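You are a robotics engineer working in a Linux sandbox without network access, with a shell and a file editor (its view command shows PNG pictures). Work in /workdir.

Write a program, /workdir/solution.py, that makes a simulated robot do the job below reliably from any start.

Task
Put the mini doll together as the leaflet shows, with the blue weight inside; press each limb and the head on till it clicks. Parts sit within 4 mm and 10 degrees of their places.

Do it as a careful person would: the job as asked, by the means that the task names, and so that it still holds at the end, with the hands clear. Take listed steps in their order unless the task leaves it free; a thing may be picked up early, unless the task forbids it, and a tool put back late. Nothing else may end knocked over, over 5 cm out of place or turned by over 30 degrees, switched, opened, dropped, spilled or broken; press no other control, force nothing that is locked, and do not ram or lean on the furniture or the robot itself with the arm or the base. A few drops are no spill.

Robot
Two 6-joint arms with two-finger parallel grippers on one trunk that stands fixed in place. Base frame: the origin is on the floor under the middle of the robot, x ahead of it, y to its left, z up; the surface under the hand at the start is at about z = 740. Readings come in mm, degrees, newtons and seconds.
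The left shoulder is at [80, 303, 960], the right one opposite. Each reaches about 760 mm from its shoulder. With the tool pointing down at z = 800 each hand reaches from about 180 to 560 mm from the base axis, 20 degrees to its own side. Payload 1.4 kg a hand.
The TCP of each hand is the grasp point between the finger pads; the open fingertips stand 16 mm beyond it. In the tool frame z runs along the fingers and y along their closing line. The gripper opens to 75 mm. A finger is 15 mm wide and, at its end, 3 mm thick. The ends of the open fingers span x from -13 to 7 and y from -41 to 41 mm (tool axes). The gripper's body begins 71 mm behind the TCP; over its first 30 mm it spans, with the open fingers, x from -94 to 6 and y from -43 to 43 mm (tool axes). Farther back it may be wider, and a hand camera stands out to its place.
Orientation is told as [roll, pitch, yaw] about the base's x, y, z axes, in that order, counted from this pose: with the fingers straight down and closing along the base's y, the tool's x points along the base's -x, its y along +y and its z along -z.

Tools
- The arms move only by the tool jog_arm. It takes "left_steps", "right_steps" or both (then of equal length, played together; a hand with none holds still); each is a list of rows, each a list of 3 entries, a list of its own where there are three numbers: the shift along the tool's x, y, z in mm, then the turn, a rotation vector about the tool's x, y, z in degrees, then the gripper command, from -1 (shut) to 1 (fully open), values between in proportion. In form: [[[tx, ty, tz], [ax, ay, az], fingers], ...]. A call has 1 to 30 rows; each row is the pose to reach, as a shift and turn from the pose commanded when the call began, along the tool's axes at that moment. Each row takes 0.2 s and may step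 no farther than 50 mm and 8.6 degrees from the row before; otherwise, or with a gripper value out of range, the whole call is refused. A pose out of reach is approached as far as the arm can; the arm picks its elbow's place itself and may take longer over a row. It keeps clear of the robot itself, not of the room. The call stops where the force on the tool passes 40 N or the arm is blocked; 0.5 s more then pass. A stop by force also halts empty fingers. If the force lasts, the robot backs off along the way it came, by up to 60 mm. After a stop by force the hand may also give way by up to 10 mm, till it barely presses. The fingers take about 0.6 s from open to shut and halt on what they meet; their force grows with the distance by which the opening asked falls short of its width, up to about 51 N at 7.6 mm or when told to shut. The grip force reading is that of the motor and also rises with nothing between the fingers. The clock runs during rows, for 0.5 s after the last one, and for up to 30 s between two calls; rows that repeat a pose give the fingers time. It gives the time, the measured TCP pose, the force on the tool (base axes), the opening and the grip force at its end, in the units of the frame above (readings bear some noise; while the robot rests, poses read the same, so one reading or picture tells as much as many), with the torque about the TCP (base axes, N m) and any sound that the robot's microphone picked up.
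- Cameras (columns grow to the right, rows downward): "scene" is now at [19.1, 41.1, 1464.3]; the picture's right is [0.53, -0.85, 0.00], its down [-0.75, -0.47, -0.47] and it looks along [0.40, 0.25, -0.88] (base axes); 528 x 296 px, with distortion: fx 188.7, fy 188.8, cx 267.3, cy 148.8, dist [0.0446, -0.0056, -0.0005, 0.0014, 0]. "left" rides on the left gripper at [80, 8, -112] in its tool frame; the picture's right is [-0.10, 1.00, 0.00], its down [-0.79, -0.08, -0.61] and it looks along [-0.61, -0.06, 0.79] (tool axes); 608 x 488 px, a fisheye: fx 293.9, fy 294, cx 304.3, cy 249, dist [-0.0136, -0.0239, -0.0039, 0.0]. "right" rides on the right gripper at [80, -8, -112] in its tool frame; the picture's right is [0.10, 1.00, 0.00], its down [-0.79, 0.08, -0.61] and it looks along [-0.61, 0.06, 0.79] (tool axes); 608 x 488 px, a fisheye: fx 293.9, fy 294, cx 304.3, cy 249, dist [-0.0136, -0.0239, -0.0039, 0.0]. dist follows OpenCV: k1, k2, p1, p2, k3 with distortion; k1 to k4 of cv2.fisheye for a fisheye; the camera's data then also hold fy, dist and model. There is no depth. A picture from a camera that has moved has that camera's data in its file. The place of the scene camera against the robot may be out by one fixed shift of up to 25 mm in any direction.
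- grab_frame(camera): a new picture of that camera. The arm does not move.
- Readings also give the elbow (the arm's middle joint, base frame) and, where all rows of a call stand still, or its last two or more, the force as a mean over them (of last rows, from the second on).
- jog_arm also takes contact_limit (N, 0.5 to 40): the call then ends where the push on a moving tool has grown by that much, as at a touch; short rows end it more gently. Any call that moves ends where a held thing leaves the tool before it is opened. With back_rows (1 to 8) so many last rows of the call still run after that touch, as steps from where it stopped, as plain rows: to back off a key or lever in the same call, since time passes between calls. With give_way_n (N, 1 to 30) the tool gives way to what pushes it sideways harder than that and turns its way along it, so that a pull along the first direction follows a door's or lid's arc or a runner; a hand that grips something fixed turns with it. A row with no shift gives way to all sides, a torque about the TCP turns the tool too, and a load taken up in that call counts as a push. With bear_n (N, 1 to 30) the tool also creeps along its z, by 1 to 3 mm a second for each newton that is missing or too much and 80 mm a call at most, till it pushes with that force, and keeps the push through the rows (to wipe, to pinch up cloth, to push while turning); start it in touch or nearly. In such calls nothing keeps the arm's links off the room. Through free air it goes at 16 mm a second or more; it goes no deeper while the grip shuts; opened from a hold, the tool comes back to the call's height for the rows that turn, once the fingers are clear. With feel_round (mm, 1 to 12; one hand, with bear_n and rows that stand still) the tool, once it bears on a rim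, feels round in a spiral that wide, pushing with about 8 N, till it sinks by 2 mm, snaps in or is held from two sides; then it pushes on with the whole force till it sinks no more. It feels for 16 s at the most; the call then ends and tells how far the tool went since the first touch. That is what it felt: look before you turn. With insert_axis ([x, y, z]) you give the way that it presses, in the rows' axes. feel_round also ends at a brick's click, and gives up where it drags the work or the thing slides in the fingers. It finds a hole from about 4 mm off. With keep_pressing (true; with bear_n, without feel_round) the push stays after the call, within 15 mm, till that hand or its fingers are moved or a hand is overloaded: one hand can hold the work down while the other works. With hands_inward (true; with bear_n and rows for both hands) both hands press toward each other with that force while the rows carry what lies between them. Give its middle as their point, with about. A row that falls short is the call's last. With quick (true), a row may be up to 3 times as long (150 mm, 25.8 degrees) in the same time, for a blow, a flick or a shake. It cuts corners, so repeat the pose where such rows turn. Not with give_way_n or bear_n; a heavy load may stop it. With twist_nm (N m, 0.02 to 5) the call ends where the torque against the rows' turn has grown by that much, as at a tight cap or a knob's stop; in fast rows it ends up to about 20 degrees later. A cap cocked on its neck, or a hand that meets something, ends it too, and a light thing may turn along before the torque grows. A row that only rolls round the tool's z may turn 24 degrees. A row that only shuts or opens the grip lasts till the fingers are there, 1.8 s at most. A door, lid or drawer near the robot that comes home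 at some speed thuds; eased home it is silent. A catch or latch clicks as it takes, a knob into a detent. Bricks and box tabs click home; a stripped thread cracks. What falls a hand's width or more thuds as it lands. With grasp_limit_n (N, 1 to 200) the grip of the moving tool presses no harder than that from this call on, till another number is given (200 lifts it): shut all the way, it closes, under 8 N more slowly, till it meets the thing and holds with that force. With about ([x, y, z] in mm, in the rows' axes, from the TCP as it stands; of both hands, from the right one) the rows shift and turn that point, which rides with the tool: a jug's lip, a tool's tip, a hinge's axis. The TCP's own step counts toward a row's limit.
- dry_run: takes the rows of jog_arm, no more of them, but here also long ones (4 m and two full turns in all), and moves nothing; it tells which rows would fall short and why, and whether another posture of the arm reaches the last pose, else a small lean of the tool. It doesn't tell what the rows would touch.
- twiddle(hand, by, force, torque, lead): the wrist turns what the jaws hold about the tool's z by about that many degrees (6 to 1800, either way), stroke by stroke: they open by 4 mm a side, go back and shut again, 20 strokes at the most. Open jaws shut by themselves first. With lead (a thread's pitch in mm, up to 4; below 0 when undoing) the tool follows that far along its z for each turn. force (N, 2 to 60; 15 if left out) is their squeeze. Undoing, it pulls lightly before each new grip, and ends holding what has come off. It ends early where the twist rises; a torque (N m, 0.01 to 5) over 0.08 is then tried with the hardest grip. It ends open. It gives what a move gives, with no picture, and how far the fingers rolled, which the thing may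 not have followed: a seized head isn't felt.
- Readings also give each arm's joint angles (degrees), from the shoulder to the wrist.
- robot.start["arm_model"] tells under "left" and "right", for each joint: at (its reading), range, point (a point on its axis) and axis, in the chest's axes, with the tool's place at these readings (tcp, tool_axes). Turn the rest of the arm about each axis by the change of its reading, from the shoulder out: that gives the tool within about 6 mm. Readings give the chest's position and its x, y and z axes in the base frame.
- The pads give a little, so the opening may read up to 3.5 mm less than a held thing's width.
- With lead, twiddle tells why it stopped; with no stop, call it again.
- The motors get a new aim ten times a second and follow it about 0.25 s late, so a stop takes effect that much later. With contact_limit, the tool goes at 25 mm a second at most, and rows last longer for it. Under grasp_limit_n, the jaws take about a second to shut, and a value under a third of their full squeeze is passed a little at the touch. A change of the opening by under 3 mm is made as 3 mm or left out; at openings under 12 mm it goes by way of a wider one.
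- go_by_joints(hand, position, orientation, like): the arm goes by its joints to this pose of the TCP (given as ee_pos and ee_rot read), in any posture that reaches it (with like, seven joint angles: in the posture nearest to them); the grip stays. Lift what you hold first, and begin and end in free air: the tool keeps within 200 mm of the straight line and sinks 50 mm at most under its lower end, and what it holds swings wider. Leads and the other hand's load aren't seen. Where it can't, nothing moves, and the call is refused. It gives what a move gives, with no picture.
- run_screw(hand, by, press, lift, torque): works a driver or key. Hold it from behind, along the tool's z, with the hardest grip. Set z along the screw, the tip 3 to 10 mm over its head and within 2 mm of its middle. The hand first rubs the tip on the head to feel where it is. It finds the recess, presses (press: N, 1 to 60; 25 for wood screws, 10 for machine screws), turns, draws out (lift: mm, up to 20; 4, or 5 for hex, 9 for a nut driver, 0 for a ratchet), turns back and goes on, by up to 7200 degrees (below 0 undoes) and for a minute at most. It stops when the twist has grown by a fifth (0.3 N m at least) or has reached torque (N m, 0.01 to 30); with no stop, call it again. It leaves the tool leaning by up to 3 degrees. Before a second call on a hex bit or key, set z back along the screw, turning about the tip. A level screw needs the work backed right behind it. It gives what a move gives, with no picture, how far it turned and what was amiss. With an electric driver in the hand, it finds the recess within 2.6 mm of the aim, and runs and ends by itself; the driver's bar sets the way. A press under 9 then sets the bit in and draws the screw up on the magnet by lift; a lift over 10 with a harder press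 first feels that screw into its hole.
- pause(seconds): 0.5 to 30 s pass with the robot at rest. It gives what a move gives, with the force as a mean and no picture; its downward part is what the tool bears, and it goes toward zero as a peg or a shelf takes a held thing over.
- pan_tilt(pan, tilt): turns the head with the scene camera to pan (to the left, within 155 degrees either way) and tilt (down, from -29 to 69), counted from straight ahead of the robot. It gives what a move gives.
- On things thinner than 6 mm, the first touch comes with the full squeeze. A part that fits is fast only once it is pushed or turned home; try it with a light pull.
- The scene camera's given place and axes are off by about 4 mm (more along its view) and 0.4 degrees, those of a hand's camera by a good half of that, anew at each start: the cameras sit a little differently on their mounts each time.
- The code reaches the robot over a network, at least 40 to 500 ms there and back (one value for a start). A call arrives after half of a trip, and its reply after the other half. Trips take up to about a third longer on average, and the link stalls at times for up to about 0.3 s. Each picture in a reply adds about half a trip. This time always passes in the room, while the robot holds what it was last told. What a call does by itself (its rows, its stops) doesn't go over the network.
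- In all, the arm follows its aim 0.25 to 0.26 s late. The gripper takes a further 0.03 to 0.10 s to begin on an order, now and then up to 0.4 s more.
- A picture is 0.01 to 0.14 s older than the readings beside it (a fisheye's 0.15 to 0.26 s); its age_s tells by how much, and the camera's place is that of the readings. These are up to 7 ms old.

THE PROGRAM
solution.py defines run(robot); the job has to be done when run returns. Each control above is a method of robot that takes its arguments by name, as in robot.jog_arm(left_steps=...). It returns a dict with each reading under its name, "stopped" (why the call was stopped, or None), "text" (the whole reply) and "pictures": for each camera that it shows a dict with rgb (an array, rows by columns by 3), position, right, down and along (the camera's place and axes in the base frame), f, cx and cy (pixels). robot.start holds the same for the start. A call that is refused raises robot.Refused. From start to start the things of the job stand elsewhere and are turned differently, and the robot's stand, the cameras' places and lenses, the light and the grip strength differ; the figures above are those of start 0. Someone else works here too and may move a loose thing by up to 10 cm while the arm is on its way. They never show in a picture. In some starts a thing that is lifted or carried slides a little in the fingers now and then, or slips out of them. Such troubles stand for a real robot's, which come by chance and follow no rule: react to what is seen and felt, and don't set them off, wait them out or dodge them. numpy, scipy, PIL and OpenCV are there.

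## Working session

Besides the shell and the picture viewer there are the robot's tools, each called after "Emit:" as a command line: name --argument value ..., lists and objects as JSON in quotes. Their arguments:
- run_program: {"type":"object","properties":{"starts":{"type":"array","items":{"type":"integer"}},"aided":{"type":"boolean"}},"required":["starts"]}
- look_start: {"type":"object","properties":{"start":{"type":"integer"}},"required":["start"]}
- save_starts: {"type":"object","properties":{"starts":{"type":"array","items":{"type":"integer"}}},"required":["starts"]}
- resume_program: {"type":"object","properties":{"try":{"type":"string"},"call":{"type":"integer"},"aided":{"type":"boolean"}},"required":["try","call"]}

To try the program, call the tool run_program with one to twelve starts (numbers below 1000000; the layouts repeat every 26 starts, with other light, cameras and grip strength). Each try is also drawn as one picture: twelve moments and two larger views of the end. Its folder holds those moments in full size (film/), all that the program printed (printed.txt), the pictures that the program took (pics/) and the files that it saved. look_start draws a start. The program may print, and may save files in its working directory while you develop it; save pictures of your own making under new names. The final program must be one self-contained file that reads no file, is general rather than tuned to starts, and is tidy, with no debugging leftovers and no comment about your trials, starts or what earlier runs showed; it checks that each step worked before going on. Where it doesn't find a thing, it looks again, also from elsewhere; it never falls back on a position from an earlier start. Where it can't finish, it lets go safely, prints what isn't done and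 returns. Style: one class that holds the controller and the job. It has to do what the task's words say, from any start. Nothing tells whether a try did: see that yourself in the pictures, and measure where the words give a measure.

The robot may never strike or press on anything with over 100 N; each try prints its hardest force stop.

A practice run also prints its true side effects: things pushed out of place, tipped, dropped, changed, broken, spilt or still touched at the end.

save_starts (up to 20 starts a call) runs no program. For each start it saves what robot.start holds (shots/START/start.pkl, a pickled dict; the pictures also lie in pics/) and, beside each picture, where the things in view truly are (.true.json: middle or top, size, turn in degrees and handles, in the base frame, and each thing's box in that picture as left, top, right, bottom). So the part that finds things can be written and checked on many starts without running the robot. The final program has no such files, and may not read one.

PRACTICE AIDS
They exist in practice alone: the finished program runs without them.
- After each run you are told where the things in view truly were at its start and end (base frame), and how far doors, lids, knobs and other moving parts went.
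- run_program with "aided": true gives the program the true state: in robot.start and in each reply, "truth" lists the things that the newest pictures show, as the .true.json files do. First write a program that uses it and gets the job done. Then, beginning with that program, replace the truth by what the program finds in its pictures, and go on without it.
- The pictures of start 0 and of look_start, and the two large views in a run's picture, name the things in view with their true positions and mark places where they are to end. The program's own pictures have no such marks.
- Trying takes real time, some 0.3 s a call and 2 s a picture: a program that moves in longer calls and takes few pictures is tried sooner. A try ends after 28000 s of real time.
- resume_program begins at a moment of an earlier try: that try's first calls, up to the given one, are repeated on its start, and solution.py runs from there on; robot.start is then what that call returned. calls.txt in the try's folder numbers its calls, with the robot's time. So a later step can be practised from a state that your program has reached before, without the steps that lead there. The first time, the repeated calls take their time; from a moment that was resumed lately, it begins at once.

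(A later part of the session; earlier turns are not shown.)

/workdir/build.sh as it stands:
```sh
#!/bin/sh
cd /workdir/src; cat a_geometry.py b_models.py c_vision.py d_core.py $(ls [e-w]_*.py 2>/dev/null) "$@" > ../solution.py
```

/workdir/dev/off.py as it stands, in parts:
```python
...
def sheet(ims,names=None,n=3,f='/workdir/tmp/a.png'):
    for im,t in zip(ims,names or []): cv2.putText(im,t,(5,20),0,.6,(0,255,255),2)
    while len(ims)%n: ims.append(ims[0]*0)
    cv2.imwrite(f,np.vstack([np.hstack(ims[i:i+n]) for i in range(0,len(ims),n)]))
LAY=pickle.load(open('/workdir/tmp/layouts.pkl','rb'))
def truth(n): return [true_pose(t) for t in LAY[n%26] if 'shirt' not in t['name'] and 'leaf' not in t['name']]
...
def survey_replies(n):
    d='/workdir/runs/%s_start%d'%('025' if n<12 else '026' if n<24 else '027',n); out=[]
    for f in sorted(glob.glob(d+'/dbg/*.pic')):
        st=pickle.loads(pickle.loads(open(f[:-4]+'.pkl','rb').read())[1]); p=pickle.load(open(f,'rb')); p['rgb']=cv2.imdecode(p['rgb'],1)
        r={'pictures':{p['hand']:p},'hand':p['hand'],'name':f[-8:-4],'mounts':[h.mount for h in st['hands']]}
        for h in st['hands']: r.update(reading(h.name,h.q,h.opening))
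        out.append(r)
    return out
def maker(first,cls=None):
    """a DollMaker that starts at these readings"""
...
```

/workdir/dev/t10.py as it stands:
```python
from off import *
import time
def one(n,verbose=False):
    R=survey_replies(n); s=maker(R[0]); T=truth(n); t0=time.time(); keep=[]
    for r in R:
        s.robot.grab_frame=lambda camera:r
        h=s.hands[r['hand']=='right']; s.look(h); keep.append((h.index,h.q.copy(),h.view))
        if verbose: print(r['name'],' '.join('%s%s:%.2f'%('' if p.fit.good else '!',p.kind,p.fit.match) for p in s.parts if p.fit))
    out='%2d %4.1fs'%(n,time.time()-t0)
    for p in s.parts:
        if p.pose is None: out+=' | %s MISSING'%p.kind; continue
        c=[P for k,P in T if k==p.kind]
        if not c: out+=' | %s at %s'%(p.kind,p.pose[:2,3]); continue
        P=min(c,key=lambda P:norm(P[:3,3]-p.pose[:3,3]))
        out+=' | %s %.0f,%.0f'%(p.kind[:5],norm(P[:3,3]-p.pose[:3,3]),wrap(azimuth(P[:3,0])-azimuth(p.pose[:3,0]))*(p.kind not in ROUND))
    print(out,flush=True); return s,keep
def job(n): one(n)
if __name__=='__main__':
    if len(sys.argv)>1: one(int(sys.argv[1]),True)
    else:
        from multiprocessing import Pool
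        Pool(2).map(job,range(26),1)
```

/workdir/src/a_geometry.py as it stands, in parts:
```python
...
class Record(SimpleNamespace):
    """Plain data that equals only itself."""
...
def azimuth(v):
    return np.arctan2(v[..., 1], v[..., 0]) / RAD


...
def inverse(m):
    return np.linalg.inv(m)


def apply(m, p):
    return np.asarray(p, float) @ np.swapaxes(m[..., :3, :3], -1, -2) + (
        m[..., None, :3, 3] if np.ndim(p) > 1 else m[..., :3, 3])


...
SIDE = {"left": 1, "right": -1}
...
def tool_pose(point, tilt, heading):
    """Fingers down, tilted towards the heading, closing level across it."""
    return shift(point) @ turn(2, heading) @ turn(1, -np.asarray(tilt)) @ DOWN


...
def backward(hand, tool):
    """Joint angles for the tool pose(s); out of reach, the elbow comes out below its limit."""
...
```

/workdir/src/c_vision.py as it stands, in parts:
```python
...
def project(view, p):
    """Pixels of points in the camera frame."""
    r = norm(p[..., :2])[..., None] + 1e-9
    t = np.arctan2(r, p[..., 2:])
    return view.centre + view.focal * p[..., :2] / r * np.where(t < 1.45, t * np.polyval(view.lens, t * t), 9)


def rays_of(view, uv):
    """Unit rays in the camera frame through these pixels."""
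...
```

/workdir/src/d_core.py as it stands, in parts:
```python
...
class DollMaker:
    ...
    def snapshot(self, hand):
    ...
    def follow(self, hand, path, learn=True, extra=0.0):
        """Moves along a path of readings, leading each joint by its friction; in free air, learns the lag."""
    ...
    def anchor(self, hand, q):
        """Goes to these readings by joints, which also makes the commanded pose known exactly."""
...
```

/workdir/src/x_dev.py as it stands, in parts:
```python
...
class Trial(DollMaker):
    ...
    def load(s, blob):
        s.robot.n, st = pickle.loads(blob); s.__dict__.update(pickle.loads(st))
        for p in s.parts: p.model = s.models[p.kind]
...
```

View /workdir/tmp/a.png

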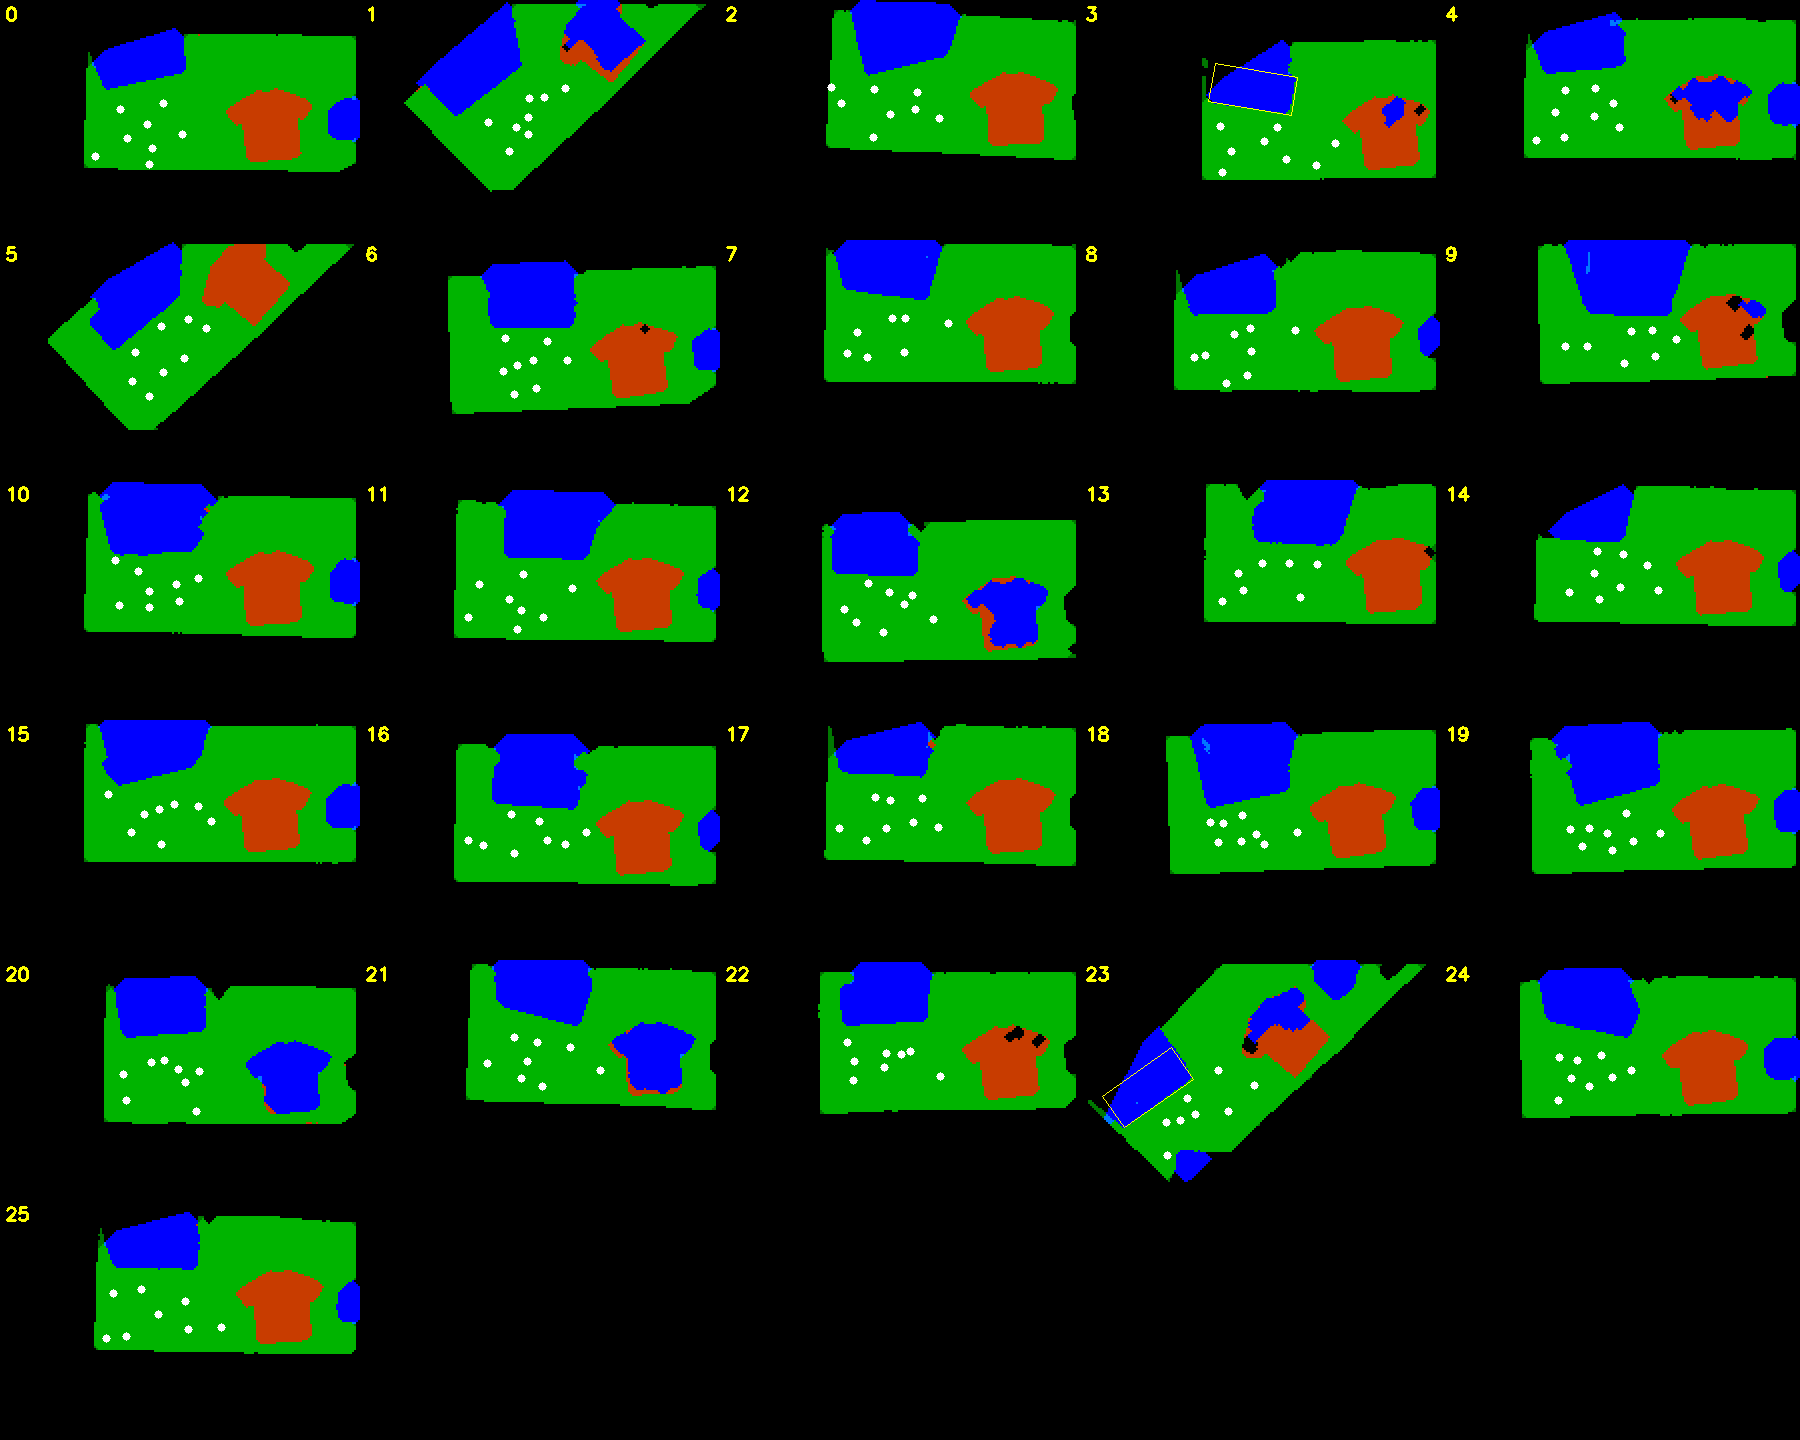

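```bash
cd /workdir; cat > dev/t12.py <<'E'
from t10 import *
for n in (12,20,21,4,23,0,7):
    R=survey_replies(n); s=maker(R[0]); sh=[t for t in LAY[n] if 'shirt' in t['name']]
    flat,green,tall,_=pickle.load(open('/workdir/tmp/room%d.pkl'%n,'rb'))
    for r in (R[3],R[9]):
        s.robot.grab_frame=lambda camera:r; h=s.hands[r['hand']=='right']; v=s.snapshot(h)
        im=cv2.blur(v.rgb*(np.array([.84,1,.84])*h.table[1]/h.table),(3,3)); red,blue=np.log((im[...,0]+4)/(im[...,1]+4)),np.log((im[...,2]+4)/(im[...,1]+4))
        br=(v.rgb.sum(2)>1.25*h.table.sum()); br[280:]=0
        a=br&(blue>0)&(red>.05); b=br&~a&(v.green<.3)
        print(n,r['hand'],a.sum(),np.percentile(red[a],[5,50,95]) if a.any() else '',np.percentile(blue[a],[5,50,95]) if a.any() else '','| other',b.sum(),*([np.percentile(red[b],[5,50,95]),np.percentile(blue[b],[5,50,95])] if b.any() else []))
ims=[]
for n,ks in((23,(0,1,2,5)),(9,(1,2,5,6,7))):
    C=pickle.load(open('/workdir/tmp/cams%d.pkl'%n,'rb'))
    for k in ks:
        v=Record(**C[k]); im=(255*(v.rgb/255.)**.6).astype(np.uint8)[...,::-1].copy()
        for z,c in((940,(0,255,255)),(900,(0,0,255))):
            P=np.vstack([np.linspace(a,b,60) for a,b in(((0,400,z),(180,400,z)),((180,400,z),(180,-400,z)),((180,-400,z),(0,-400,z)))])
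            for uv in project(v,apply(inverse(v.cam),P)): cv2.circle(im,tuple(uv.astype(int).tolist()),1,c,-1)
        ims.append(im[:200])
sheet(ims,n=3)
E
cd dev; python3 t12.py
```

```text
12 left 2592 [0.05 0.09 0.18] [0.05 0.07 0.08] | other 12271 [-0.08 -0.02  0.03] [-0.11 -0.07  0.07]
12 right 20759 [0.14 0.19 0.24] [0.09 0.09 0.1 ] | other 8759 [-0.05 -0.04  0.  ] [-0.18 -0.04 -0.02]
20 left 988 [0.05 0.08 0.18] [0.03 0.06 0.07] | other 9538 [-0.08 -0.02  0.04] [-0.09 -0.03  0.07]
20 right 18097 [0.06 0.1  0.13] [0.07 0.08 0.09] | other 8648 [-0.13 -0.06  0.02] [-0.05 -0.03  0.09]
21 left 5154 [0.09 0.14 0.2 ] [0.06 0.08 0.09] | other 11178 [-0.11 -0.04  0.01] [-0.17 -0.03  0.07]
21 right 18754 [0.12 0.18 0.22] [0.07 0.09 0.09] | other 2649 [-0.15 -0.05  0.  ] [-0.1  -0.03  0.12]
4 left 6157 [0.13 0.16 0.26] [0.04 0.06 0.08] | other 11369 [-0.05 -0.01  0.02] [-0.09 -0.05 -0.01]
4 right 31552 [0.18 0.21 0.27] [0.07 0.08 0.1 ] | other 10891 [-0.13 -0.02  0.01] [-0.07 -0.03  0.08]
23 left 7118 [0.07 0.12 0.16] [0.06 0.08 0.09] | other 7972 [-0.05 -0.03 -0.  ] [-0.09 -0.07 -0.05]
23 right 14565 [0.18 0.25 0.29] [0.08 0.09 0.1 ] | other 1280 [-0.16 -0.13 -0.09] [0.03 0.12 0.15]
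0 left 6598 [0.24 0.3  0.32] [0.07 0.1  0.11] | other 17622 [-0.02 -0.    0.03] [-0.16 -0.04 -0.02]
0 right 26821 [0.31 0.33 0.36] [0.1  0.12 0.14] | other 15052 [-0.14 -0.01  0.02] [-0.16 -0.03  0.16]
7 left 5536 [0.27 0.35 0.36] [0.07 0.11 0.12] | other 17280 [-0.01  0.02  0.05] [-0.17 -0.04 -0.  ]
7 right 20507 [0.36 0.38 0.39] [0.1  0.12 0.13] | other 7638 [-0.13  0.02  0.04] [-0.18 -0.04  0.17]
```

View /workdir/tmp/a.png

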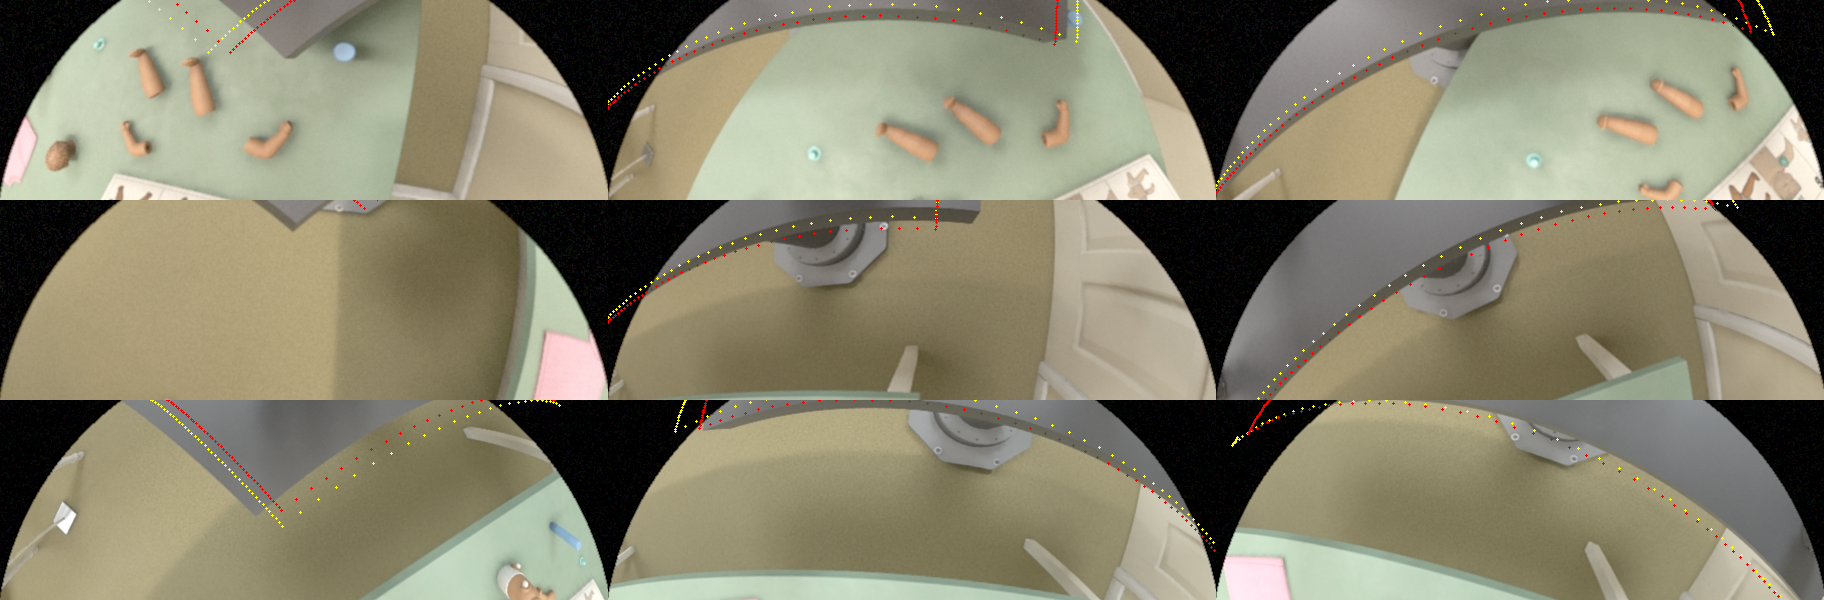

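```bash
cd /workdir; cat > dev/t13.py <<'E'
from t10 import *
ims=[]
for n,k,c in ((23,0,(290,40)),(23,1,(450,35)),(9,0,(295,25)),(9,1,(365,20)),(9,5,(260,105)),(9,6,(100,30))):
    v=Record(**pickle.load(open('/workdir/tmp/cams%d.pkl'%n,'rb'))[k]); im=(255*(v.rgb/255.)**.5).astype(np.uint8)[...,::-1]
    x0,y0=c[0]-40,max(c[1]-40,0); im=cv2.resize(im[y0:y0+80,x0:x0+80],(480,480),interpolation=cv2.INTER_CUBIC); cv2.putText(im,'%d %d'%(x0,y0),(5,470),0,.7,(0,0,255),2); ims.append(im); print(v.cam[:3,3])
sheet(ims,n=3)
E
cd dev; python3 t13.py
```

```text
[ 129.22  455.92 1114.48]
[ 232.68  304.84 1130.44]
[ 123.56  548.57 1112.01]
[ 229.72  400.85 1130.51]
[ 135.75 -367.69 1115.27]
[ 231.12 -205.05 1131.07]
```

View /workdir/tmp/a.png

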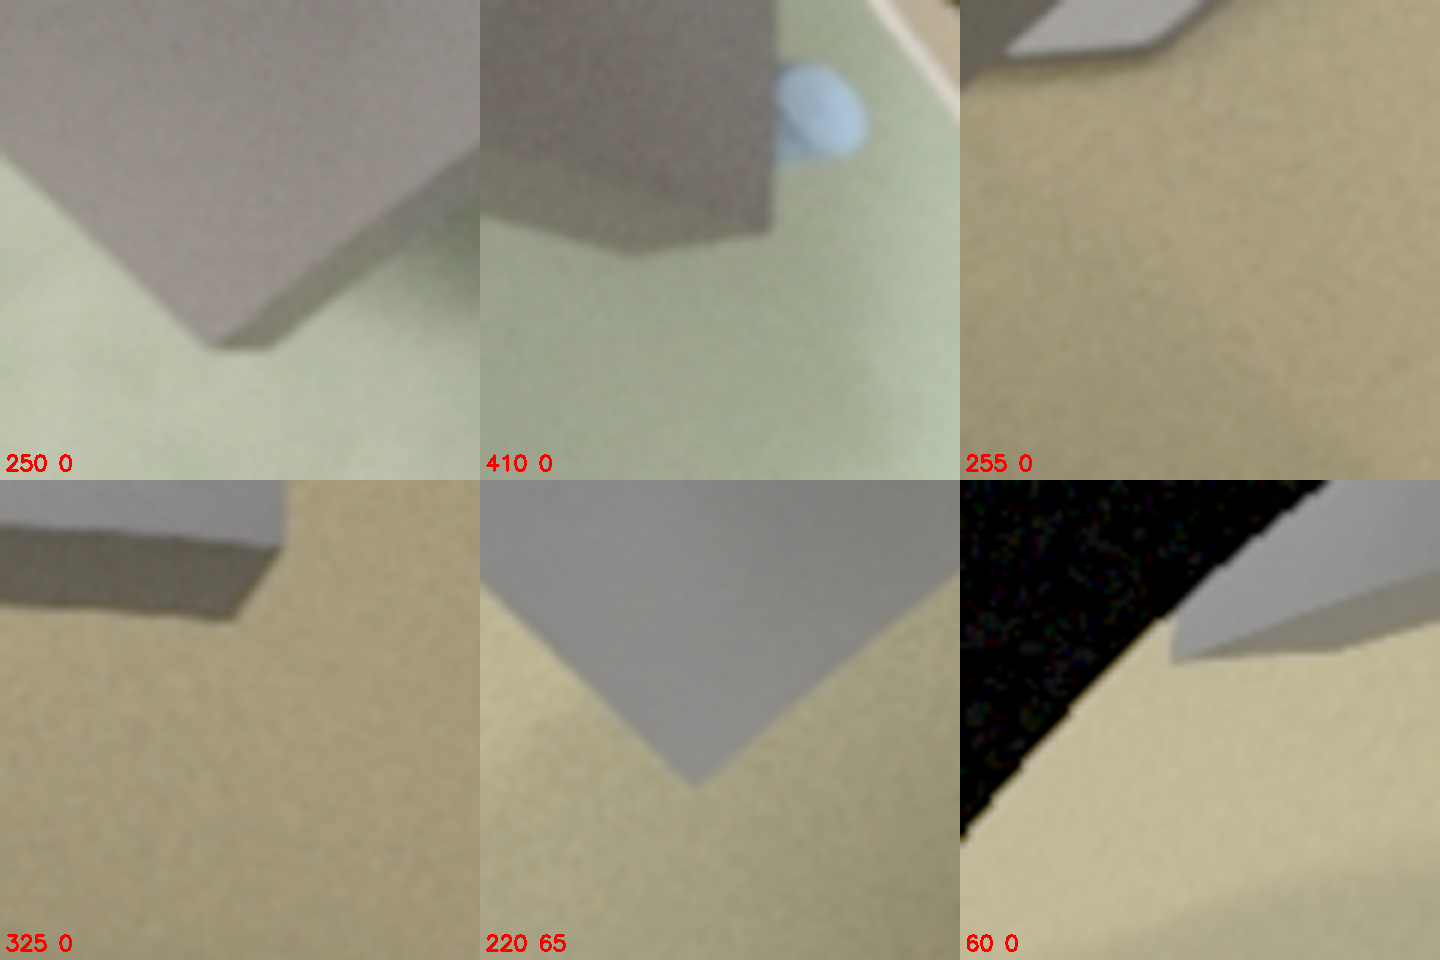

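```bash
cd /workdir; head -c 2500 runs/025_start9/calls.txt; cat > dev/t14.py <<'E'
from t10 import *
for n in range(26):
    R=survey_replies(n); st=pickle.load(open('/workdir/shots/%d/start.pkl'%n,'rb'))
    print(n,st['chest position'],np.array(st['chest axes'])[0],R[0]['left_ee_pos'],R[5]['right_ee_pos'],R[3]['right_ee_pos'])
E
cd dev; python3 t14.py
```

```text
1 1.0 s go_by_joints
2 1.9 s go_by_joints
3 2.9 s jog_arm
4 4.1 s jog_arm
5 7.5 s jog_arm
6 7.6 s grab_frame
7 10.5 s jog_arm
8 10.6 s grab_frame
9 13.5 s jog_arm
10 13.6 s grab_frame
11 15.9 s jog_arm
12 16.0 s grab_frame
13 18.5 s jog_arm
14 18.6 s grab_frame
15 20.7 s jog_arm
16 24.1 s jog_arm
17 24.2 s grab_frame
18 27.0 s jog_arm
19 27.1 s grab_frame
20 28.8 s jog_arm
21 28.9 s grab_frame
22 31.6 s jog_arm
23 31.7 s grab_frame
24 34.2 s jog_arm
25 34.3 s grab_frame
26 36.6 s jog_arm
27 36.7 s grab_frame
0 [-0.1, -0.1, 960.1] [1. 0. 0.] [ 219.7  539.9 1002.8] [325.2 -60.7 998.9] [322.1 -79.  997.8]
1 [0.1, 0.0, 959.9] [1. 0. 0.] [ 187.4  412.2 1014.8] [ 197.8 -577.  1000.4] [ 313.7 -376.  1008.8]
2 [-0.2, -0.0, 959.9] [1. 0. 0.] [ 201.3  402.9 1014.5] [ 195.  -588.2 1000.5] [ 310.8 -385.9 1008.9]
3 [-0.2, 0.1, 959.9] [ 1. -0.  0.] [ 214.8  438.9 1006.3] [ 192.7 -591.7 1002.5] [ 310.9 -388.3 1008.9]
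4 [0.1, -0.1, 960.0] [1. 0. 0.] [200.7 581.1 996. ] [ 237.5 -521.3  979.9] [ 358.6 -324.1  989.6]
5 [-0.0, 0.0, 960.0] [1. 0. 0.] [206.5 488.5 998.7] [ 198.7 -583.2  995.3] [ 314.4 -378.5 1008.6]
6 [0.2, 0.1, 960.1] [1. 0. 0.] [ 213.2  487.1 1006.2] [ 211.8 -393.  1010.8] [ 322.5 -188.6 1006.2]
7 [-0.0, 0.2, 960.1] [ 1. -0.  0.] [ 189.6  400.3 1012.9] [ 200.5 -571.9 1003.4] [ 314.9 -371.4 1008.7]
8 [0.1, -0.0, 960.1] [ 1. -0.  0.] [230.4 479.9 998.1] [ 214.6 -385.4 1003.6] [ 327.  -183.3 1004.5]
9 [0.1, -0.0, 960.1] [ 1. -0.  0.] [193.9 595.  996.9] [ 202.7 -412.5 1009.6] [ 307.4 -201.5 1020. ]
10 [0.0, 0.2, 960.0] [ 1. -0.  0.] [ 218.1  520.9 1003.2] [ 207.8 -554.6 1001.5] [ 328.7 -355.6 1007.3]
11 [0.1, -0.1, 960.0] [ 1. -0.  0.] [ 182.8  511.5 1005.9] [ 329.5  -81.2 1001.1] [ 326.3 -108.9 1002. ]
12 [-0.2, -0.1, 959.9] [ 1. -0.  0.] [ 196.1  498.6 1002.8] [ 205.4 -554.  1002.7] [ 319.7 -352.5 1008.9]
13 [-0.1, -0.1, 960.0] [1. 0. 0.] [ 222.8  470.6 1003.4] [ 197.1 -587.9  997.1] [ 309.  -387.2 1009.6]
14 [-0.1, 0.2, 959.9] [ 1. -0.  0.] [ 219.   429.7 1004.2] [ 215.1 -401.7 1011.1] [ 320.2 -192.7 1018. ]
15 [-0.1, -0.0, 960.2] [1. 0. 0.] [ 209.6  488.3 1000.9] [ 209.9 -397.6 1008.9] [ 323.3 -191.6 1007.5]
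16 [0.0, 0.1, 960.0] [ 1. -0.  0.] [ 225.2  476.3 1005.6] [ 200.1 -569.2 1003.6] [ 315.9 -369.8 1006.7]
17 [-0.1, 0.1, 960.0] [ 1. -0.  0.] [ 204.4  455.5 1004.2] [ 199.3 -573.  1001.6] [ 315.2 -373.2 1009. ]
18 [-0.0, 0.1, 959.9] [ 1. -0.  0.] [ 208.   457.1 1004.1] [ 198.8 -579.2 1000.5] [ 312.9 -376.8 1009.2]
19 [-0.0, -0.0, 960.1] [ 1. -0.  0.] [ 210.1  448.9 1006. ] [ 194.1 -585.4 1000.4] [ 310.7 -383.6 1008.8]
20 [0.0, 0.1, 960.0] [ 1. -0.  0.] [ 195.5  501.1 1002.5] [ 219.3 -370.7 1002.5] [ 332.1 -166.6 1004.3]
21 [0.0, -0.0, 960.1] [ 1. -0.  0.] [ 191.1  424.9 1012. ] [ 196.6 -596.1  997.3] [ 308.3 -391.5 1010. ]
22 [0.0, 0.1, 960.2] [1. 0. 0.] [182.7 610.3 992.3] [ 208.7 -395.4 1012.6] [ 323.1 -192.6 1005.9]
23 [-0.1, -0.1, 960.0] [1. 0. 0.] [ 185.   510.  1001.5] [ 240.4 -521.3  985.5] [ 360.5 -324.2  993. ]
24 [0.1, -0.1, 959.9] [ 1. -0.  0.] [ 190.9  549.8 1006.3] [ 203.  -554.2 1002. ] [ 326.3 -353.9 1005.3]
25 [-0.0, -0.0, 959.9] [ 1. -0.  0.] [ 208.4  449.1 1002.5] [ 209.8 -377.6 1003.4] [ 323.4 -176.2 1006.8]
```

```bash
cd /workdir; for r in 025_start9 025_start0; do cat runs/$r/printed.txt | head -12 | cut -c1-300; python3 - <<E
import numpy as np
np.set_printoptions(precision=1,suppress=True,linewidth=200)
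for r in np.loadtxt('runs/$r/dbg/follow.txt')[:10]: print(int(r[0]),int(r[1]),'q0',r[4:10],'goal',r[16:22],'got-goal',r[28:34]-r[16:22])
E
done; ls runs/025_start9/pics | head -30
```

```text
3 1 q0 [25.8  7.4 87.8 84.8 89.6 25.8] goal [-7.1 19.8 72.4 97.8 89.5  2.8] got-goal [ 25.1  -9.6  12.4 -10.6  -0.2  17.5]
4 0 q0 [-29.3   5.1  96.4  78.   90.2 -29.2] goal [-7.1 19.8 72.4 97.8 89.5  2.8] got-goal [-11.1  -7.7  12.9 -10.3   0.2 -16.1]
5 0 q0 [-18.2  12.1  85.3  87.5  89.7 -13.3] goal [-57.1  12.7  80.1  92.2  90.2  -2.1] got-goal [ -8.2  12.   -9.   -4.8  -3.6 -13.5]
7 0 q0 [-65.3  24.6  71.2  87.4  86.5 -15.6] goal [-7.1 19.8 72.4 97.8 89.5  2.8] got-goal [-11.2  -8.   13.2 -10.2   0.1 -16.3]
9 0 q0 [-18.3  11.8  85.6  87.6  89.6 -13.5] goal [ 32.8  37.4  45.6 106.5  87.   17.5] got-goal [ -2.7 -24.7  38.9 -19.2   2.8  -7. ]
11 0 q0 [30.1 12.7 84.5 87.4 89.8 10.5] goal [30.3 22.4 66.  72.3 95.2 14.4] got-goal [ -3.3 -21.2  30.2 -14.5  -1.   -8.6]
13 0 q0 [27.1  1.2 96.2 57.7 94.1  5.9] goal [-0.  11.4 80.4 68.2 90.   0. ] got-goal [-10.7 -10.   14.8  -9.   -7.  -14.1]
15 0 q0 [-10.7   1.4  95.2  59.2  83.  -14.1] goal [-13.4   5.1  87.8  87.1  90.   -3.4] got-goal [-13.9  -3.7   8.8  -9.2  -2.9 -18.6]
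16 1 q0 [17.9 10.3 84.7 87.3 89.3 20.3] goal [-57.1  12.7  80.1  92.2  90.2  -2.1] got-goal [ 14.  -23.5  27.5 -10.   -4.4   6.1]
18 1 q0 [-43.1 -10.8 107.6  82.2  85.8   4. ] goal [-7.1 19.8 72.4 97.8 89.5  2.8] got-goal [ 25.4  -9.3  12.5 -10.3   0.2  17.4]
3 1 q0 [49.5 28.8 65.2 85.6 89.4 49.2] goal [-7.1 19.8 72.4 97.8 89.5  2.8] got-goal [ 42.6   6.5  -4.  -10.4   0.1  35.2]
4 0 q0 [-8.8 10.7 89.5 79.5 90.3 -8.8] goal [-7.1 19.8 72.4 97.8 89.5  2.8] got-goal [ -0.8  -5.2  10.2 -10.5   0.3  -6.2]
5 0 q0 [-7.9 14.6 82.6 87.3 89.8 -3.4] goal [-57.1  12.7  80.1  92.2  90.2  -2.1] got-goal [-0.1  1.2  3.7 -9.4 -3.6 -5.5]
7 0 q0 [-57.2  13.9  83.9  82.8  86.5  -7.5] goal [-7.1 19.8 72.4 97.8 89.5  2.8] got-goal [ -0.3  -4.2   9.4 -10.6   0.6  -5.9]
9 0 q0 [-7.4 15.6 81.8 87.2 90.  -3.1] goal [ 32.8  37.4  45.6 106.5  87.   17.5] got-goal [ -8.4 -16.8  29.8 -19.2   3.   -8.5]
11 0 q0 [24.4 20.7 75.3 87.3 90.   9. ] goal [30.3 22.4 66.  72.3 95.2 14.4] got-goal [ -8.7 -12.   22.3 -16.4  -1.7  -9.2]
13 0 q0 [21.6 10.4 88.3 55.9 93.5  5.3] goal [-0.  11.4 80.4 68.2 90.   0. ] got-goal [-12.   -2.7   8.7 -12.   -6.5 -10.9]
15 0 q0 [-12.    8.7  89.1  56.1  83.5 -10.9] goal [-13.4   5.1  87.8  87.1  90.   -3.4] got-goal [-13.5   0.8   4.8 -12.5  -4.2 -13.5]
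16 1 q0 [35.4 26.  68.7 87.4 89.6 38. ] goal [-57.1  12.7  80.1  92.2  90.2  -2.1] got-goal [ 94.8  15.5 -15.2  -4.8   0.1  41.5]
18 1 q0 [37.7 28.2 65.  87.4 90.3 39.4] goal [-7.1 19.8 72.4 97.8 89.5  2.8] got-goal [ 45.8   9.9  -8.9 -10.3   0.9  36.7]
000_left.json
000_left.png
000_right.json
000_right.png
000_scene.json
000_scene.png
007_left.json
007_left.png
009_left.json
009_left.png
012_left.json
012_left.png
014_left.json
014_left.png
017_left.json
017_left.png
021_right.json
021_right.png
023_right.json
023_right.png
025_right.json
025_right.png
028_right.json
028_right.png
030_right.json
030_right.png
033_scene.json
033_scene.png
```

```bash
cd /workdir; cat > src/e14.py <<'E'


def run(robot):
    s = Trial(robot); L, R = s.hands
    def jm(h, q):
        n = int(np.abs(q - h.q).max() / 8) + 1; s.follow(h, np.linspace(h.q, q, n + 1)[1:])
    def at(h, x, y, z, t, a): g = SIDE[h.name]; return backward(h.name, tool_pose((x, y * g, z), t, a * g))
    j = robot.jog_arm
    def spy(**kw):
        print({k: np.array([r[0] + r[1] for r in v]) for k, v in kw.items()}); return j(**kw)
    s.robot.jog_arm = spy
    for h in s.hands:
        s.anchor(h, h.q); print(s.robot.last['text'])
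    for h in (R, L):
        jm(h, at(h, 330, 330, 1030, -10, 10)); print(s.sounds)
    print(robot.pause(seconds=2)['text'])
E
./build.sh x_dev.py e14.py
```

```text
(no output)
```

Emit:
run_program --starts '[9]' --aided true

```text
start 9: the program ran to its end; ended at 7 s after 5 calls; force stops 0; side effects: none; picture: runs/028_start9/film.png
truly, at the start (base frame, mm): mini doll torso middle [519.0, -178.0, 788.0], turned -174.0 degrees; body weight middle [483.0, -23.0, 781.0], turned 114.0 degrees; mini doll leg middle [531.0, 257.0, 758.0], turned 31.0 degrees; mini doll leg middle [616.0, -183.0, 758.0], turned 41.0 degrees; mini doll arm middle [539.0, 170.0, 750.0], turned -145.0 degrees; mini doll arm middle [626.0, -83.0, 750.0], turned -168.0 degrees; mini doll head middle [600.0, -282.0, 774.0], turned -57.0 degrees
truly, at the end (base frame, mm): mini doll torso middle [519.0, -178.0, 788.0], turned -174.0 degrees; body weight middle [483.0, -23.0, 781.0], turned 114.0 degrees; mini doll leg middle [531.0, 257.0, 758.0], turned 31.0 degrees; mini doll leg middle [616.0, -183.0, 758.0], turned 41.0 degrees; mini doll arm middle [539.0, 170.0, 750.0], turned -145.0 degrees; mini doll arm middle [626.0, -83.0, 750.0], turned -168.0 degrees; mini doll head middle [600.0, -282.0, 774.0], turned -57.0 degrees
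ut of reach, approached as far as the arm can: row 2 (row 2: joint 4 at its end (1 is at the shoulder); short by 29.0 mm and 2.0 degrees)
right joints allow a turn about the tool's z of: [100.0, -140.0]
chest position: [0.1, -0.0, 960.1]
chest axes: [[1.0, 0.0, 0.0], [0.0, 1.0, 0.0], [0.0, 0.0, 1.0]]
head pan, tilt: [-13.0, 56.6]
{'left_steps': array([[ -16.31,  -22.62,   -7.17,    1.6 ,    2.18,   -2.05],
       [ -29.11,  -44.8 ,  -15.16,    2.19,    4.24,   -4.03],
       [ -40.08,  -68.28,  -22.85,    2.4 ,    6.41,   -6.01],
       [ -49.06,  -92.88,  -30.19,    2.22,    8.64,   -7.98],
       [ -55.92, -118.38,  -37.11,    1.62,   10.87,   -9.96],
       [ -55.92, -118.38,  -37.11,    1.62,   10.87,   -9.96],
       [ -55.92, -118.38,  -37.11,    1.62,   10.87,   -9.96]])}
clock: 4.1
left_ee_pos: [307.2, 391.7, 1009.5]
left_ee_rot: [-1.2, 4.4, 4.7]
left_contact_force: [-3.2, -0.9, -1.3]
left_torque: [0.0, -0.02, -0.05]
left_grip_width: 75.0
left_finger_force: 0.2
left_joint angles: [-18.2, 11.8, 0.0, 85.7, 87.0, 89.9, -13.5]
left_elbow: [130.0, 323.1, 1218.1]
left hand out of reach, approached as far as the arm can: row 3 (row 3: joint 4 at its end (1 is at the shoulder); short by 15.0 mm and 2.0 degrees)
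right_ee_pos: [306.6, -201.1, 1019.8]
right_ee_rot: [-0.1, 2.4, -2.2]
right_contact_force: [-2.1, 0.2, -2.1]
right_torque: [0.0, -0.05, 0.0]
right_grip_width: 75.0
right_finger_force: 0.2
right_joint angles: [18.1, 10.2, 0.0, 84.9, 87.2, 89.3, 20.3]
right_elbow: [123.1, -279.1, 1220.0]
left joints allow a turn about the tool's z of: [110.0, -140.0]
chest position: [0.1, -0.0, 960.1]
chest axes: [[1.0, 0.0, 0.0], [0.0, 1.0, 0.0], [0.0, 0.0, 1.0]]
head pan, tilt: [-13.0, 56.6]
clock: 6.7
left_ee_pos: [307.3, 391.7, 1009.5]
left_ee_rot: [-1.2, 4.3, 4.7]
left_contact_force: [-1.8, -0.4, -1.7]
left_mean force: [-2.35, -0.68, -1.6]
left_torque: [0.05, 0.0, 0.01]
left_grip_width: 75.0
left_finger_force: 0.0
left_joint angles: [-18.2, 11.9, 0.0, 85.6, 87.0, 89.9, -13.5]
left_elbow: [131.1, 323.1, 1217.9]
right_ee_pos: [306.6, -201.2, 1019.5]
right_ee_rot: [-0.2, 2.6, -2.2]
right_contact_force: [-2.7, -0.5, -1.7]
right_mean force: [-2.34, -0.15, -1.74]
right_torque: [-0.02, -0.04, -0.01]
right_grip_width: 75.0
right_finger_force: 0.0
right_joint angles: [18.1, 10.3, 0.0, 84.8, 87.3, 89.3, 20.3]
right_elbow: [124.1, -279.0, 1220.0]
chest position: [0.1, -0.0, 960.1]
chest axes: [[1.0, 0.0, 0.0], [0.0, 1.0, 0.0], [0.0, 0.0, 1.0]]
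head pan, tilt: [-13.0, 56.6]
```

```bash
cd /workdir; cat runs/028*/printed.txt | cut -c1-250 | grep -v -e torque -e elbow -e chest -e grip_w -e finger_f -e head; cat runs/028*/calls.txt
```

```text
clock: 1.1
left_ee_pos: [275.1, 446.1, 992.3]
left_ee_rot: [0.4, -0.3, 0.1]
left_contact_force: [0.2, 0.3, 0.0]
left_joint angles: [-29.4, 5.1, 0.0, 96.4, 78.0, 90.1, -29.3]
right_ee_pos: [288.6, -166.9, 1019.4]
right_ee_rot: [0.4, 0.2, 0.0]
right_contact_force: [-0.4, 0.4, -0.4]
right_joint angles: [25.8, 7.3, 0.0, 87.8, 84.8, 89.6, 25.8]
clock: 1.9
left_ee_pos: [275.1, 446.1, 992.3]
left_ee_rot: [0.4, -0.3, 0.1]
left_contact_force: [-0.3, 0.4, 0.2]
left_joint angles: [-29.4, 5.1, 0.0, 96.4, 78.0, 90.1, -29.3]
right_ee_pos: [288.6, -166.9, 1019.4]
right_ee_rot: [0.4, 0.2, 0.0]
right_contact_force: [0.5, 0.3, 0.7]
right_joint angles: [25.8, 7.3, 0.0, 87.8, 84.8, 89.6, 25.8]
{'right_steps': array([[ -16.71,  -29.59,   -1.82,    0.45,    2.51,    1.94],
       [ -29.02,  -61.28,   -4.33,    0.66,    4.43,    3.95],
       [ -37.48,  -94.46,   -6.67,    0.5 ,    6.41,    5.96],
       [ -41.9 , -128.64,   -8.83,   -0.05,    8.38,    7.97],
       [ -42.16, -163.35,  -10.76,   -0.99,   10.29,    9.97],
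       [ -42.16, -163.35,  -10.76,   -0.99,   10.29,    9.97],
       [ -42.16, -163.35,  -10.76,   -0.99,   10.29,    9.97]])}
clock: 2.9
left_ee_pos: [275.2, 446.0, 992.3]
left_ee_rot: [0.4, -0.3, 0.1]
left_contact_force: [0.0, -0.9, -0.2]
left_joint angles: [-29.3, 5.1, 0.0, 96.4, 78.0, 90.1, -29.3]
right_ee_pos: [306.6, -201.0, 1019.7]
right_ee_rot: [-0.1, 2.4, -2.2]
right_contact_force: [-1.9, 0.2, -1.8]
right_joint angles: [18.1, 10.2, 0.0, 84.9, 87.2, 89.2, 20.3]
right hand out of reach, approached as far as the arm can: row 2 (row 2: joint 4 at its end (1 is at the shoulder); short by 29.0 mm and 2.0 degrees)
right joints allow a turn about the tool's z of: [100.0, -140.0]
{'left_steps': array([[ -16.31,  -22.62,   -7.17,    1.6 ,    2.18,   -2.05],
       [ -29.11,  -44.8 ,  -15.16,    2.19,    4.24,   -4.03],
       [ -40.08,  -68.28,  -22.85,    2.4 ,    6.41,   -6.01],
       [ -49.06,  -92.88,  -30.19,    2.22,    8.64,   -7.98],
       [ -55.92, -118.38,  -37.11,    1.62,   10.87,   -9.96],
       [ -55.92, -118.38,  -37.11,    1.62,   10.87,   -9.96],
       [ -55.92, -118.38,  -37.11,    1.62,   10.87,   -9.96]])}
clock: 4.1
left_ee_pos: [307.2, 391.7, 1009.5]
left_ee_rot: [-1.2, 4.4, 4.7]
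left_contact_force: [-3.2, -0.9, -1.3]
left_joint angles: [-18.2, 11.8, 0.0, 85.7, 87.0, 89.9, -13.5]
left hand out of reach, approached as far as the arm can: row 3 (row 3: joint 4 at its end (1 is at the shoulder); short by 15.0 mm and 2.0 degrees)
right_ee_pos: [306.6, -201.1, 1019.8]
right_ee_rot: [-0.1, 2.4, -2.2]
right_contact_force: [-2.1, 0.2, -2.1]
right_joint angles: [18.1, 10.2, 0.0, 84.9, 87.2, 89.3, 20.3]
left joints allow a turn about the tool's z of: [110.0, -140.0]
clock: 6.7
left_ee_pos: [307.3, 391.7, 1009.5]
left_ee_rot: [-1.2, 4.3, 4.7]
left_contact_force: [-1.8, -0.4, -1.7]
left_mean force: [-2.35, -0.68, -1.6]
left_joint angles: [-18.2, 11.9, 0.0, 85.6, 87.0, 89.9, -13.5]
right_ee_pos: [306.6, -201.2, 1019.5]
right_ee_rot: [-0.2, 2.6, -2.2]
right_contact_force: [-2.7, -0.5, -1.7]
right_mean force: [-2.34, -0.15, -1.74]
right_joint angles: [18.1, 10.3, 0.0, 84.8, 87.3, 89.3, 20.3]
1 1.1 s go_by_joints
2 1.9 s go_by_joints
3 2.9 s jog_arm
4 4.1 s jog_arm
5 6.7 s pause
```

```bash
cd /workdir; cat > dev/t13.py <<'E'
from t10 import *
def tri(obs):
    A=0;b=0
    for n,k,uv in obs:
        v=Record(**pickle.load(open('/workdir/tmp/cams%d.pkl'%n,'rb'))[k]); d=v.cam[:3,:3]@rays_of(v,np.array(uv)-.4); o=v.cam[:3,3]
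        if k>=5: d=d*[1,-1,1]; o=o*[1,-1,1]
        M=np.eye(3)-np.outer(d,d); A=A+M; b=b+M@o
    return np.linalg.solve(A,b)
top=[(23,0,(285.3,57.8)),(23,1,(458.3,38.7)),(9,1,(372.2,11.3)),(9,5,(256.2,116.7)),(9,6,(95.3,30.5))]
print(tri(top),tri(top[:2]),tri(top[3:]))
print(tri([(23,0,(295,58.3)),(23,1,(435.8,42.5)),(9,1,(364.2,23.3)),(9,6,(123.3,28.7))]))
E
cd dev; python3 t13.py; python3 - <<'E'
from off import *
for n in range(26):
    print(n,' '.join('%s(%d,%d,%d)'%(k.replace(' ','')[:5],*P[:2,3],azimuth(P[:3,0])) for k,P in truth(n)))
E
```

```text
[164.44 426.88 869.99] [158.96 427.05 860.9 ] [176.65 425.48 863.43]
[159.43 429.76 800.29]
0 torso(356,137,-59) weigh(318,423,0) leg(408,260,152) leg(426,-10,-167) right(550,299,98) lefta(583,84,-69) head(478,160,127) sooth(275,152,0)
1 torso(461,117,55) weigh(426,59,0) leg(341,153,-106) leg(614,-21,-116) right(485,259,167) lefta(510,55,-47) head(655,-129,123) sooth(606,50,0)
2 torso(526,49,34) weigh(664,341,0) leg(584,290,-176) leg(554,-77,175) right(651,129,91) lefta(636,-85,-82) head(509,-198,-81) sooth(411,132,0)
3 torso(467,197,169) weigh(239,188,0) leg(340,144,-177) leg(301,-133,-150) right(393,-20,94) lefta(461,-86,-91) head(384,-375,140) sooth(274,-285,0)
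4 torso(396,417,-40) weigh(649,274,0) leg(411,275,-150) leg(460,0,-151) right(537,320,94) lefta(658,120,-111) head(515,126,-33) sooth(583,32,0)
5 torso(438,81,7) weigh(536,220,0) leg(316,152,-104) leg(505,-22,-162) right(390,237,142) lefta(665,93,-80) head(702,-42,1) sooth(655,-134,0)
6 torso(329,128,131) weigh(442,182,0) leg(471,113,162) leg(355,18,150) right(605,171,117) lefta(590,-36,-121) head(495,-136,170) sooth(499,34,0)
7 torso(534,263,-85) weigh(709,36,0) leg(513,160,172) leg(535,-23,172) right(638,210,64) lefta(705,-28,-58) head(682,-244,-153)
8 torso(381,165,12) weigh(510,328,0) leg(524,274,-169) leg(543,40,169) right(627,125,103) lefta(658,46,-109) head(645,-176,-115) sooth(421,62,0)
9 torso(519,-178,96) weigh(483,-23,0) leg(567,273,-155) leg(649,-160,-145) right(568,163,125) lefta(640,-56,-78) head(601,-280,-147)
10 torso(464,153,129) weigh(543,154,0) leg(473,300,-163) leg(494,1,-172) right(697,320,126) lefta(577,19,-105) head(644,205,-33) sooth(607,-91,0)
11 torso(414,358,16) weigh(448,94,0) leg(575,302,152) leg(413,-16,-143) right(503,150,114) lefta(629,82,-77) head(555,-160,165) sooth(350,114,0)
12 torso(450,279,169) weigh(478,-22,0) leg(386,216,-163) leg(402,-165,-166) right(581,158,102) lefta(524,-61,-65) head(535,50,126) sooth(336,82,0)
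13 torso(491,185,-77) weigh(683,-12,0) leg(547,83,155) leg(511,-201,-179) right(633,109,59) lefta(681,-146,-79) head(675,-288,-73)
14 torso(545,-193,76) weigh(744,110,0) leg(537,250,-173) leg(563,-2,168) right(632,125,63) lefta(725,-17,-96) head(500,100,-14) sooth(672,-137,0)
15 torso(479,90,-2) weigh(725,358,0) leg(626,179,-176) leg(652,102,176) right(537,240,65) lefta(679,25,-107) head(594,-157,-116) sooth(665,-93,0)
16 torso(431,127,-44) weigh(495,359,0) leg(474,281,173) leg(496,-38,175) right(627,142,109) lefta(594,4,-76) head(478,-128,-58) sooth(539,-234,0)
17 torso(558,302,76) weigh(714,120,0) leg(498,167,-175) leg(587,-65,179) right(557,66,95) lefta(705,-111,-100) head(563,-191,116) sooth(698,48,0)
18 torso(493,92,121) weigh(583,181,0) leg(489,209,168) leg(477,-23,155) right(585,248,90) lefta(621,87,-74) head(539,-188,9) sooth(526,16,0)
19 torso(532,62,-78) weigh(469,186,0) leg(550,247,-169) leg(494,-67,157) right(559,150,83) lefta(632,-32,-95) head(534,-200,134) sooth(446,35,0)
20 torso(395,266,-46) weigh(527,280,0) leg(596,79,174) leg(487,-28,-159) right(589,142,100) lefta(544,-97,-83) head(554,8,7) sooth(340,-84,0)
21 torso(506,93,-173) weigh(469,-15,0) leg(581,261,-163) leg(660,-152,179) right(712,127,80) lefta(688,13,-98) head(549,-302,149) sooth(590,63,0)
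22 torso(519,-201,98) weigh(686,264,0) leg(498,230,-149) leg(625,-7,-174) right(590,225,121) lefta(642,-50,-82) head(562,75,25) sooth(633,66,0)
23 torso(470,26,-127) weigh(120,460,0) leg(297,399,-120) leg(328,323,-111) right(288,469,111) lefta(405,361,-36) head(548,206,-22) sooth(341,157,0)
24 torso(467,152,52) weigh(395,305,0) leg(509,241,-179) leg(546,-56,-175) right(612,300,123) lefta(510,37,-100) head(595,212,-138) sooth(621,91,0)
25 torso(462,-209,-19) weigh(406,365,0) leg(630,330,-176) leg(452,-40,145) right(651,193,126) lefta(591,-25,-123) head(529,106,-174) sooth(416,268,0)
```

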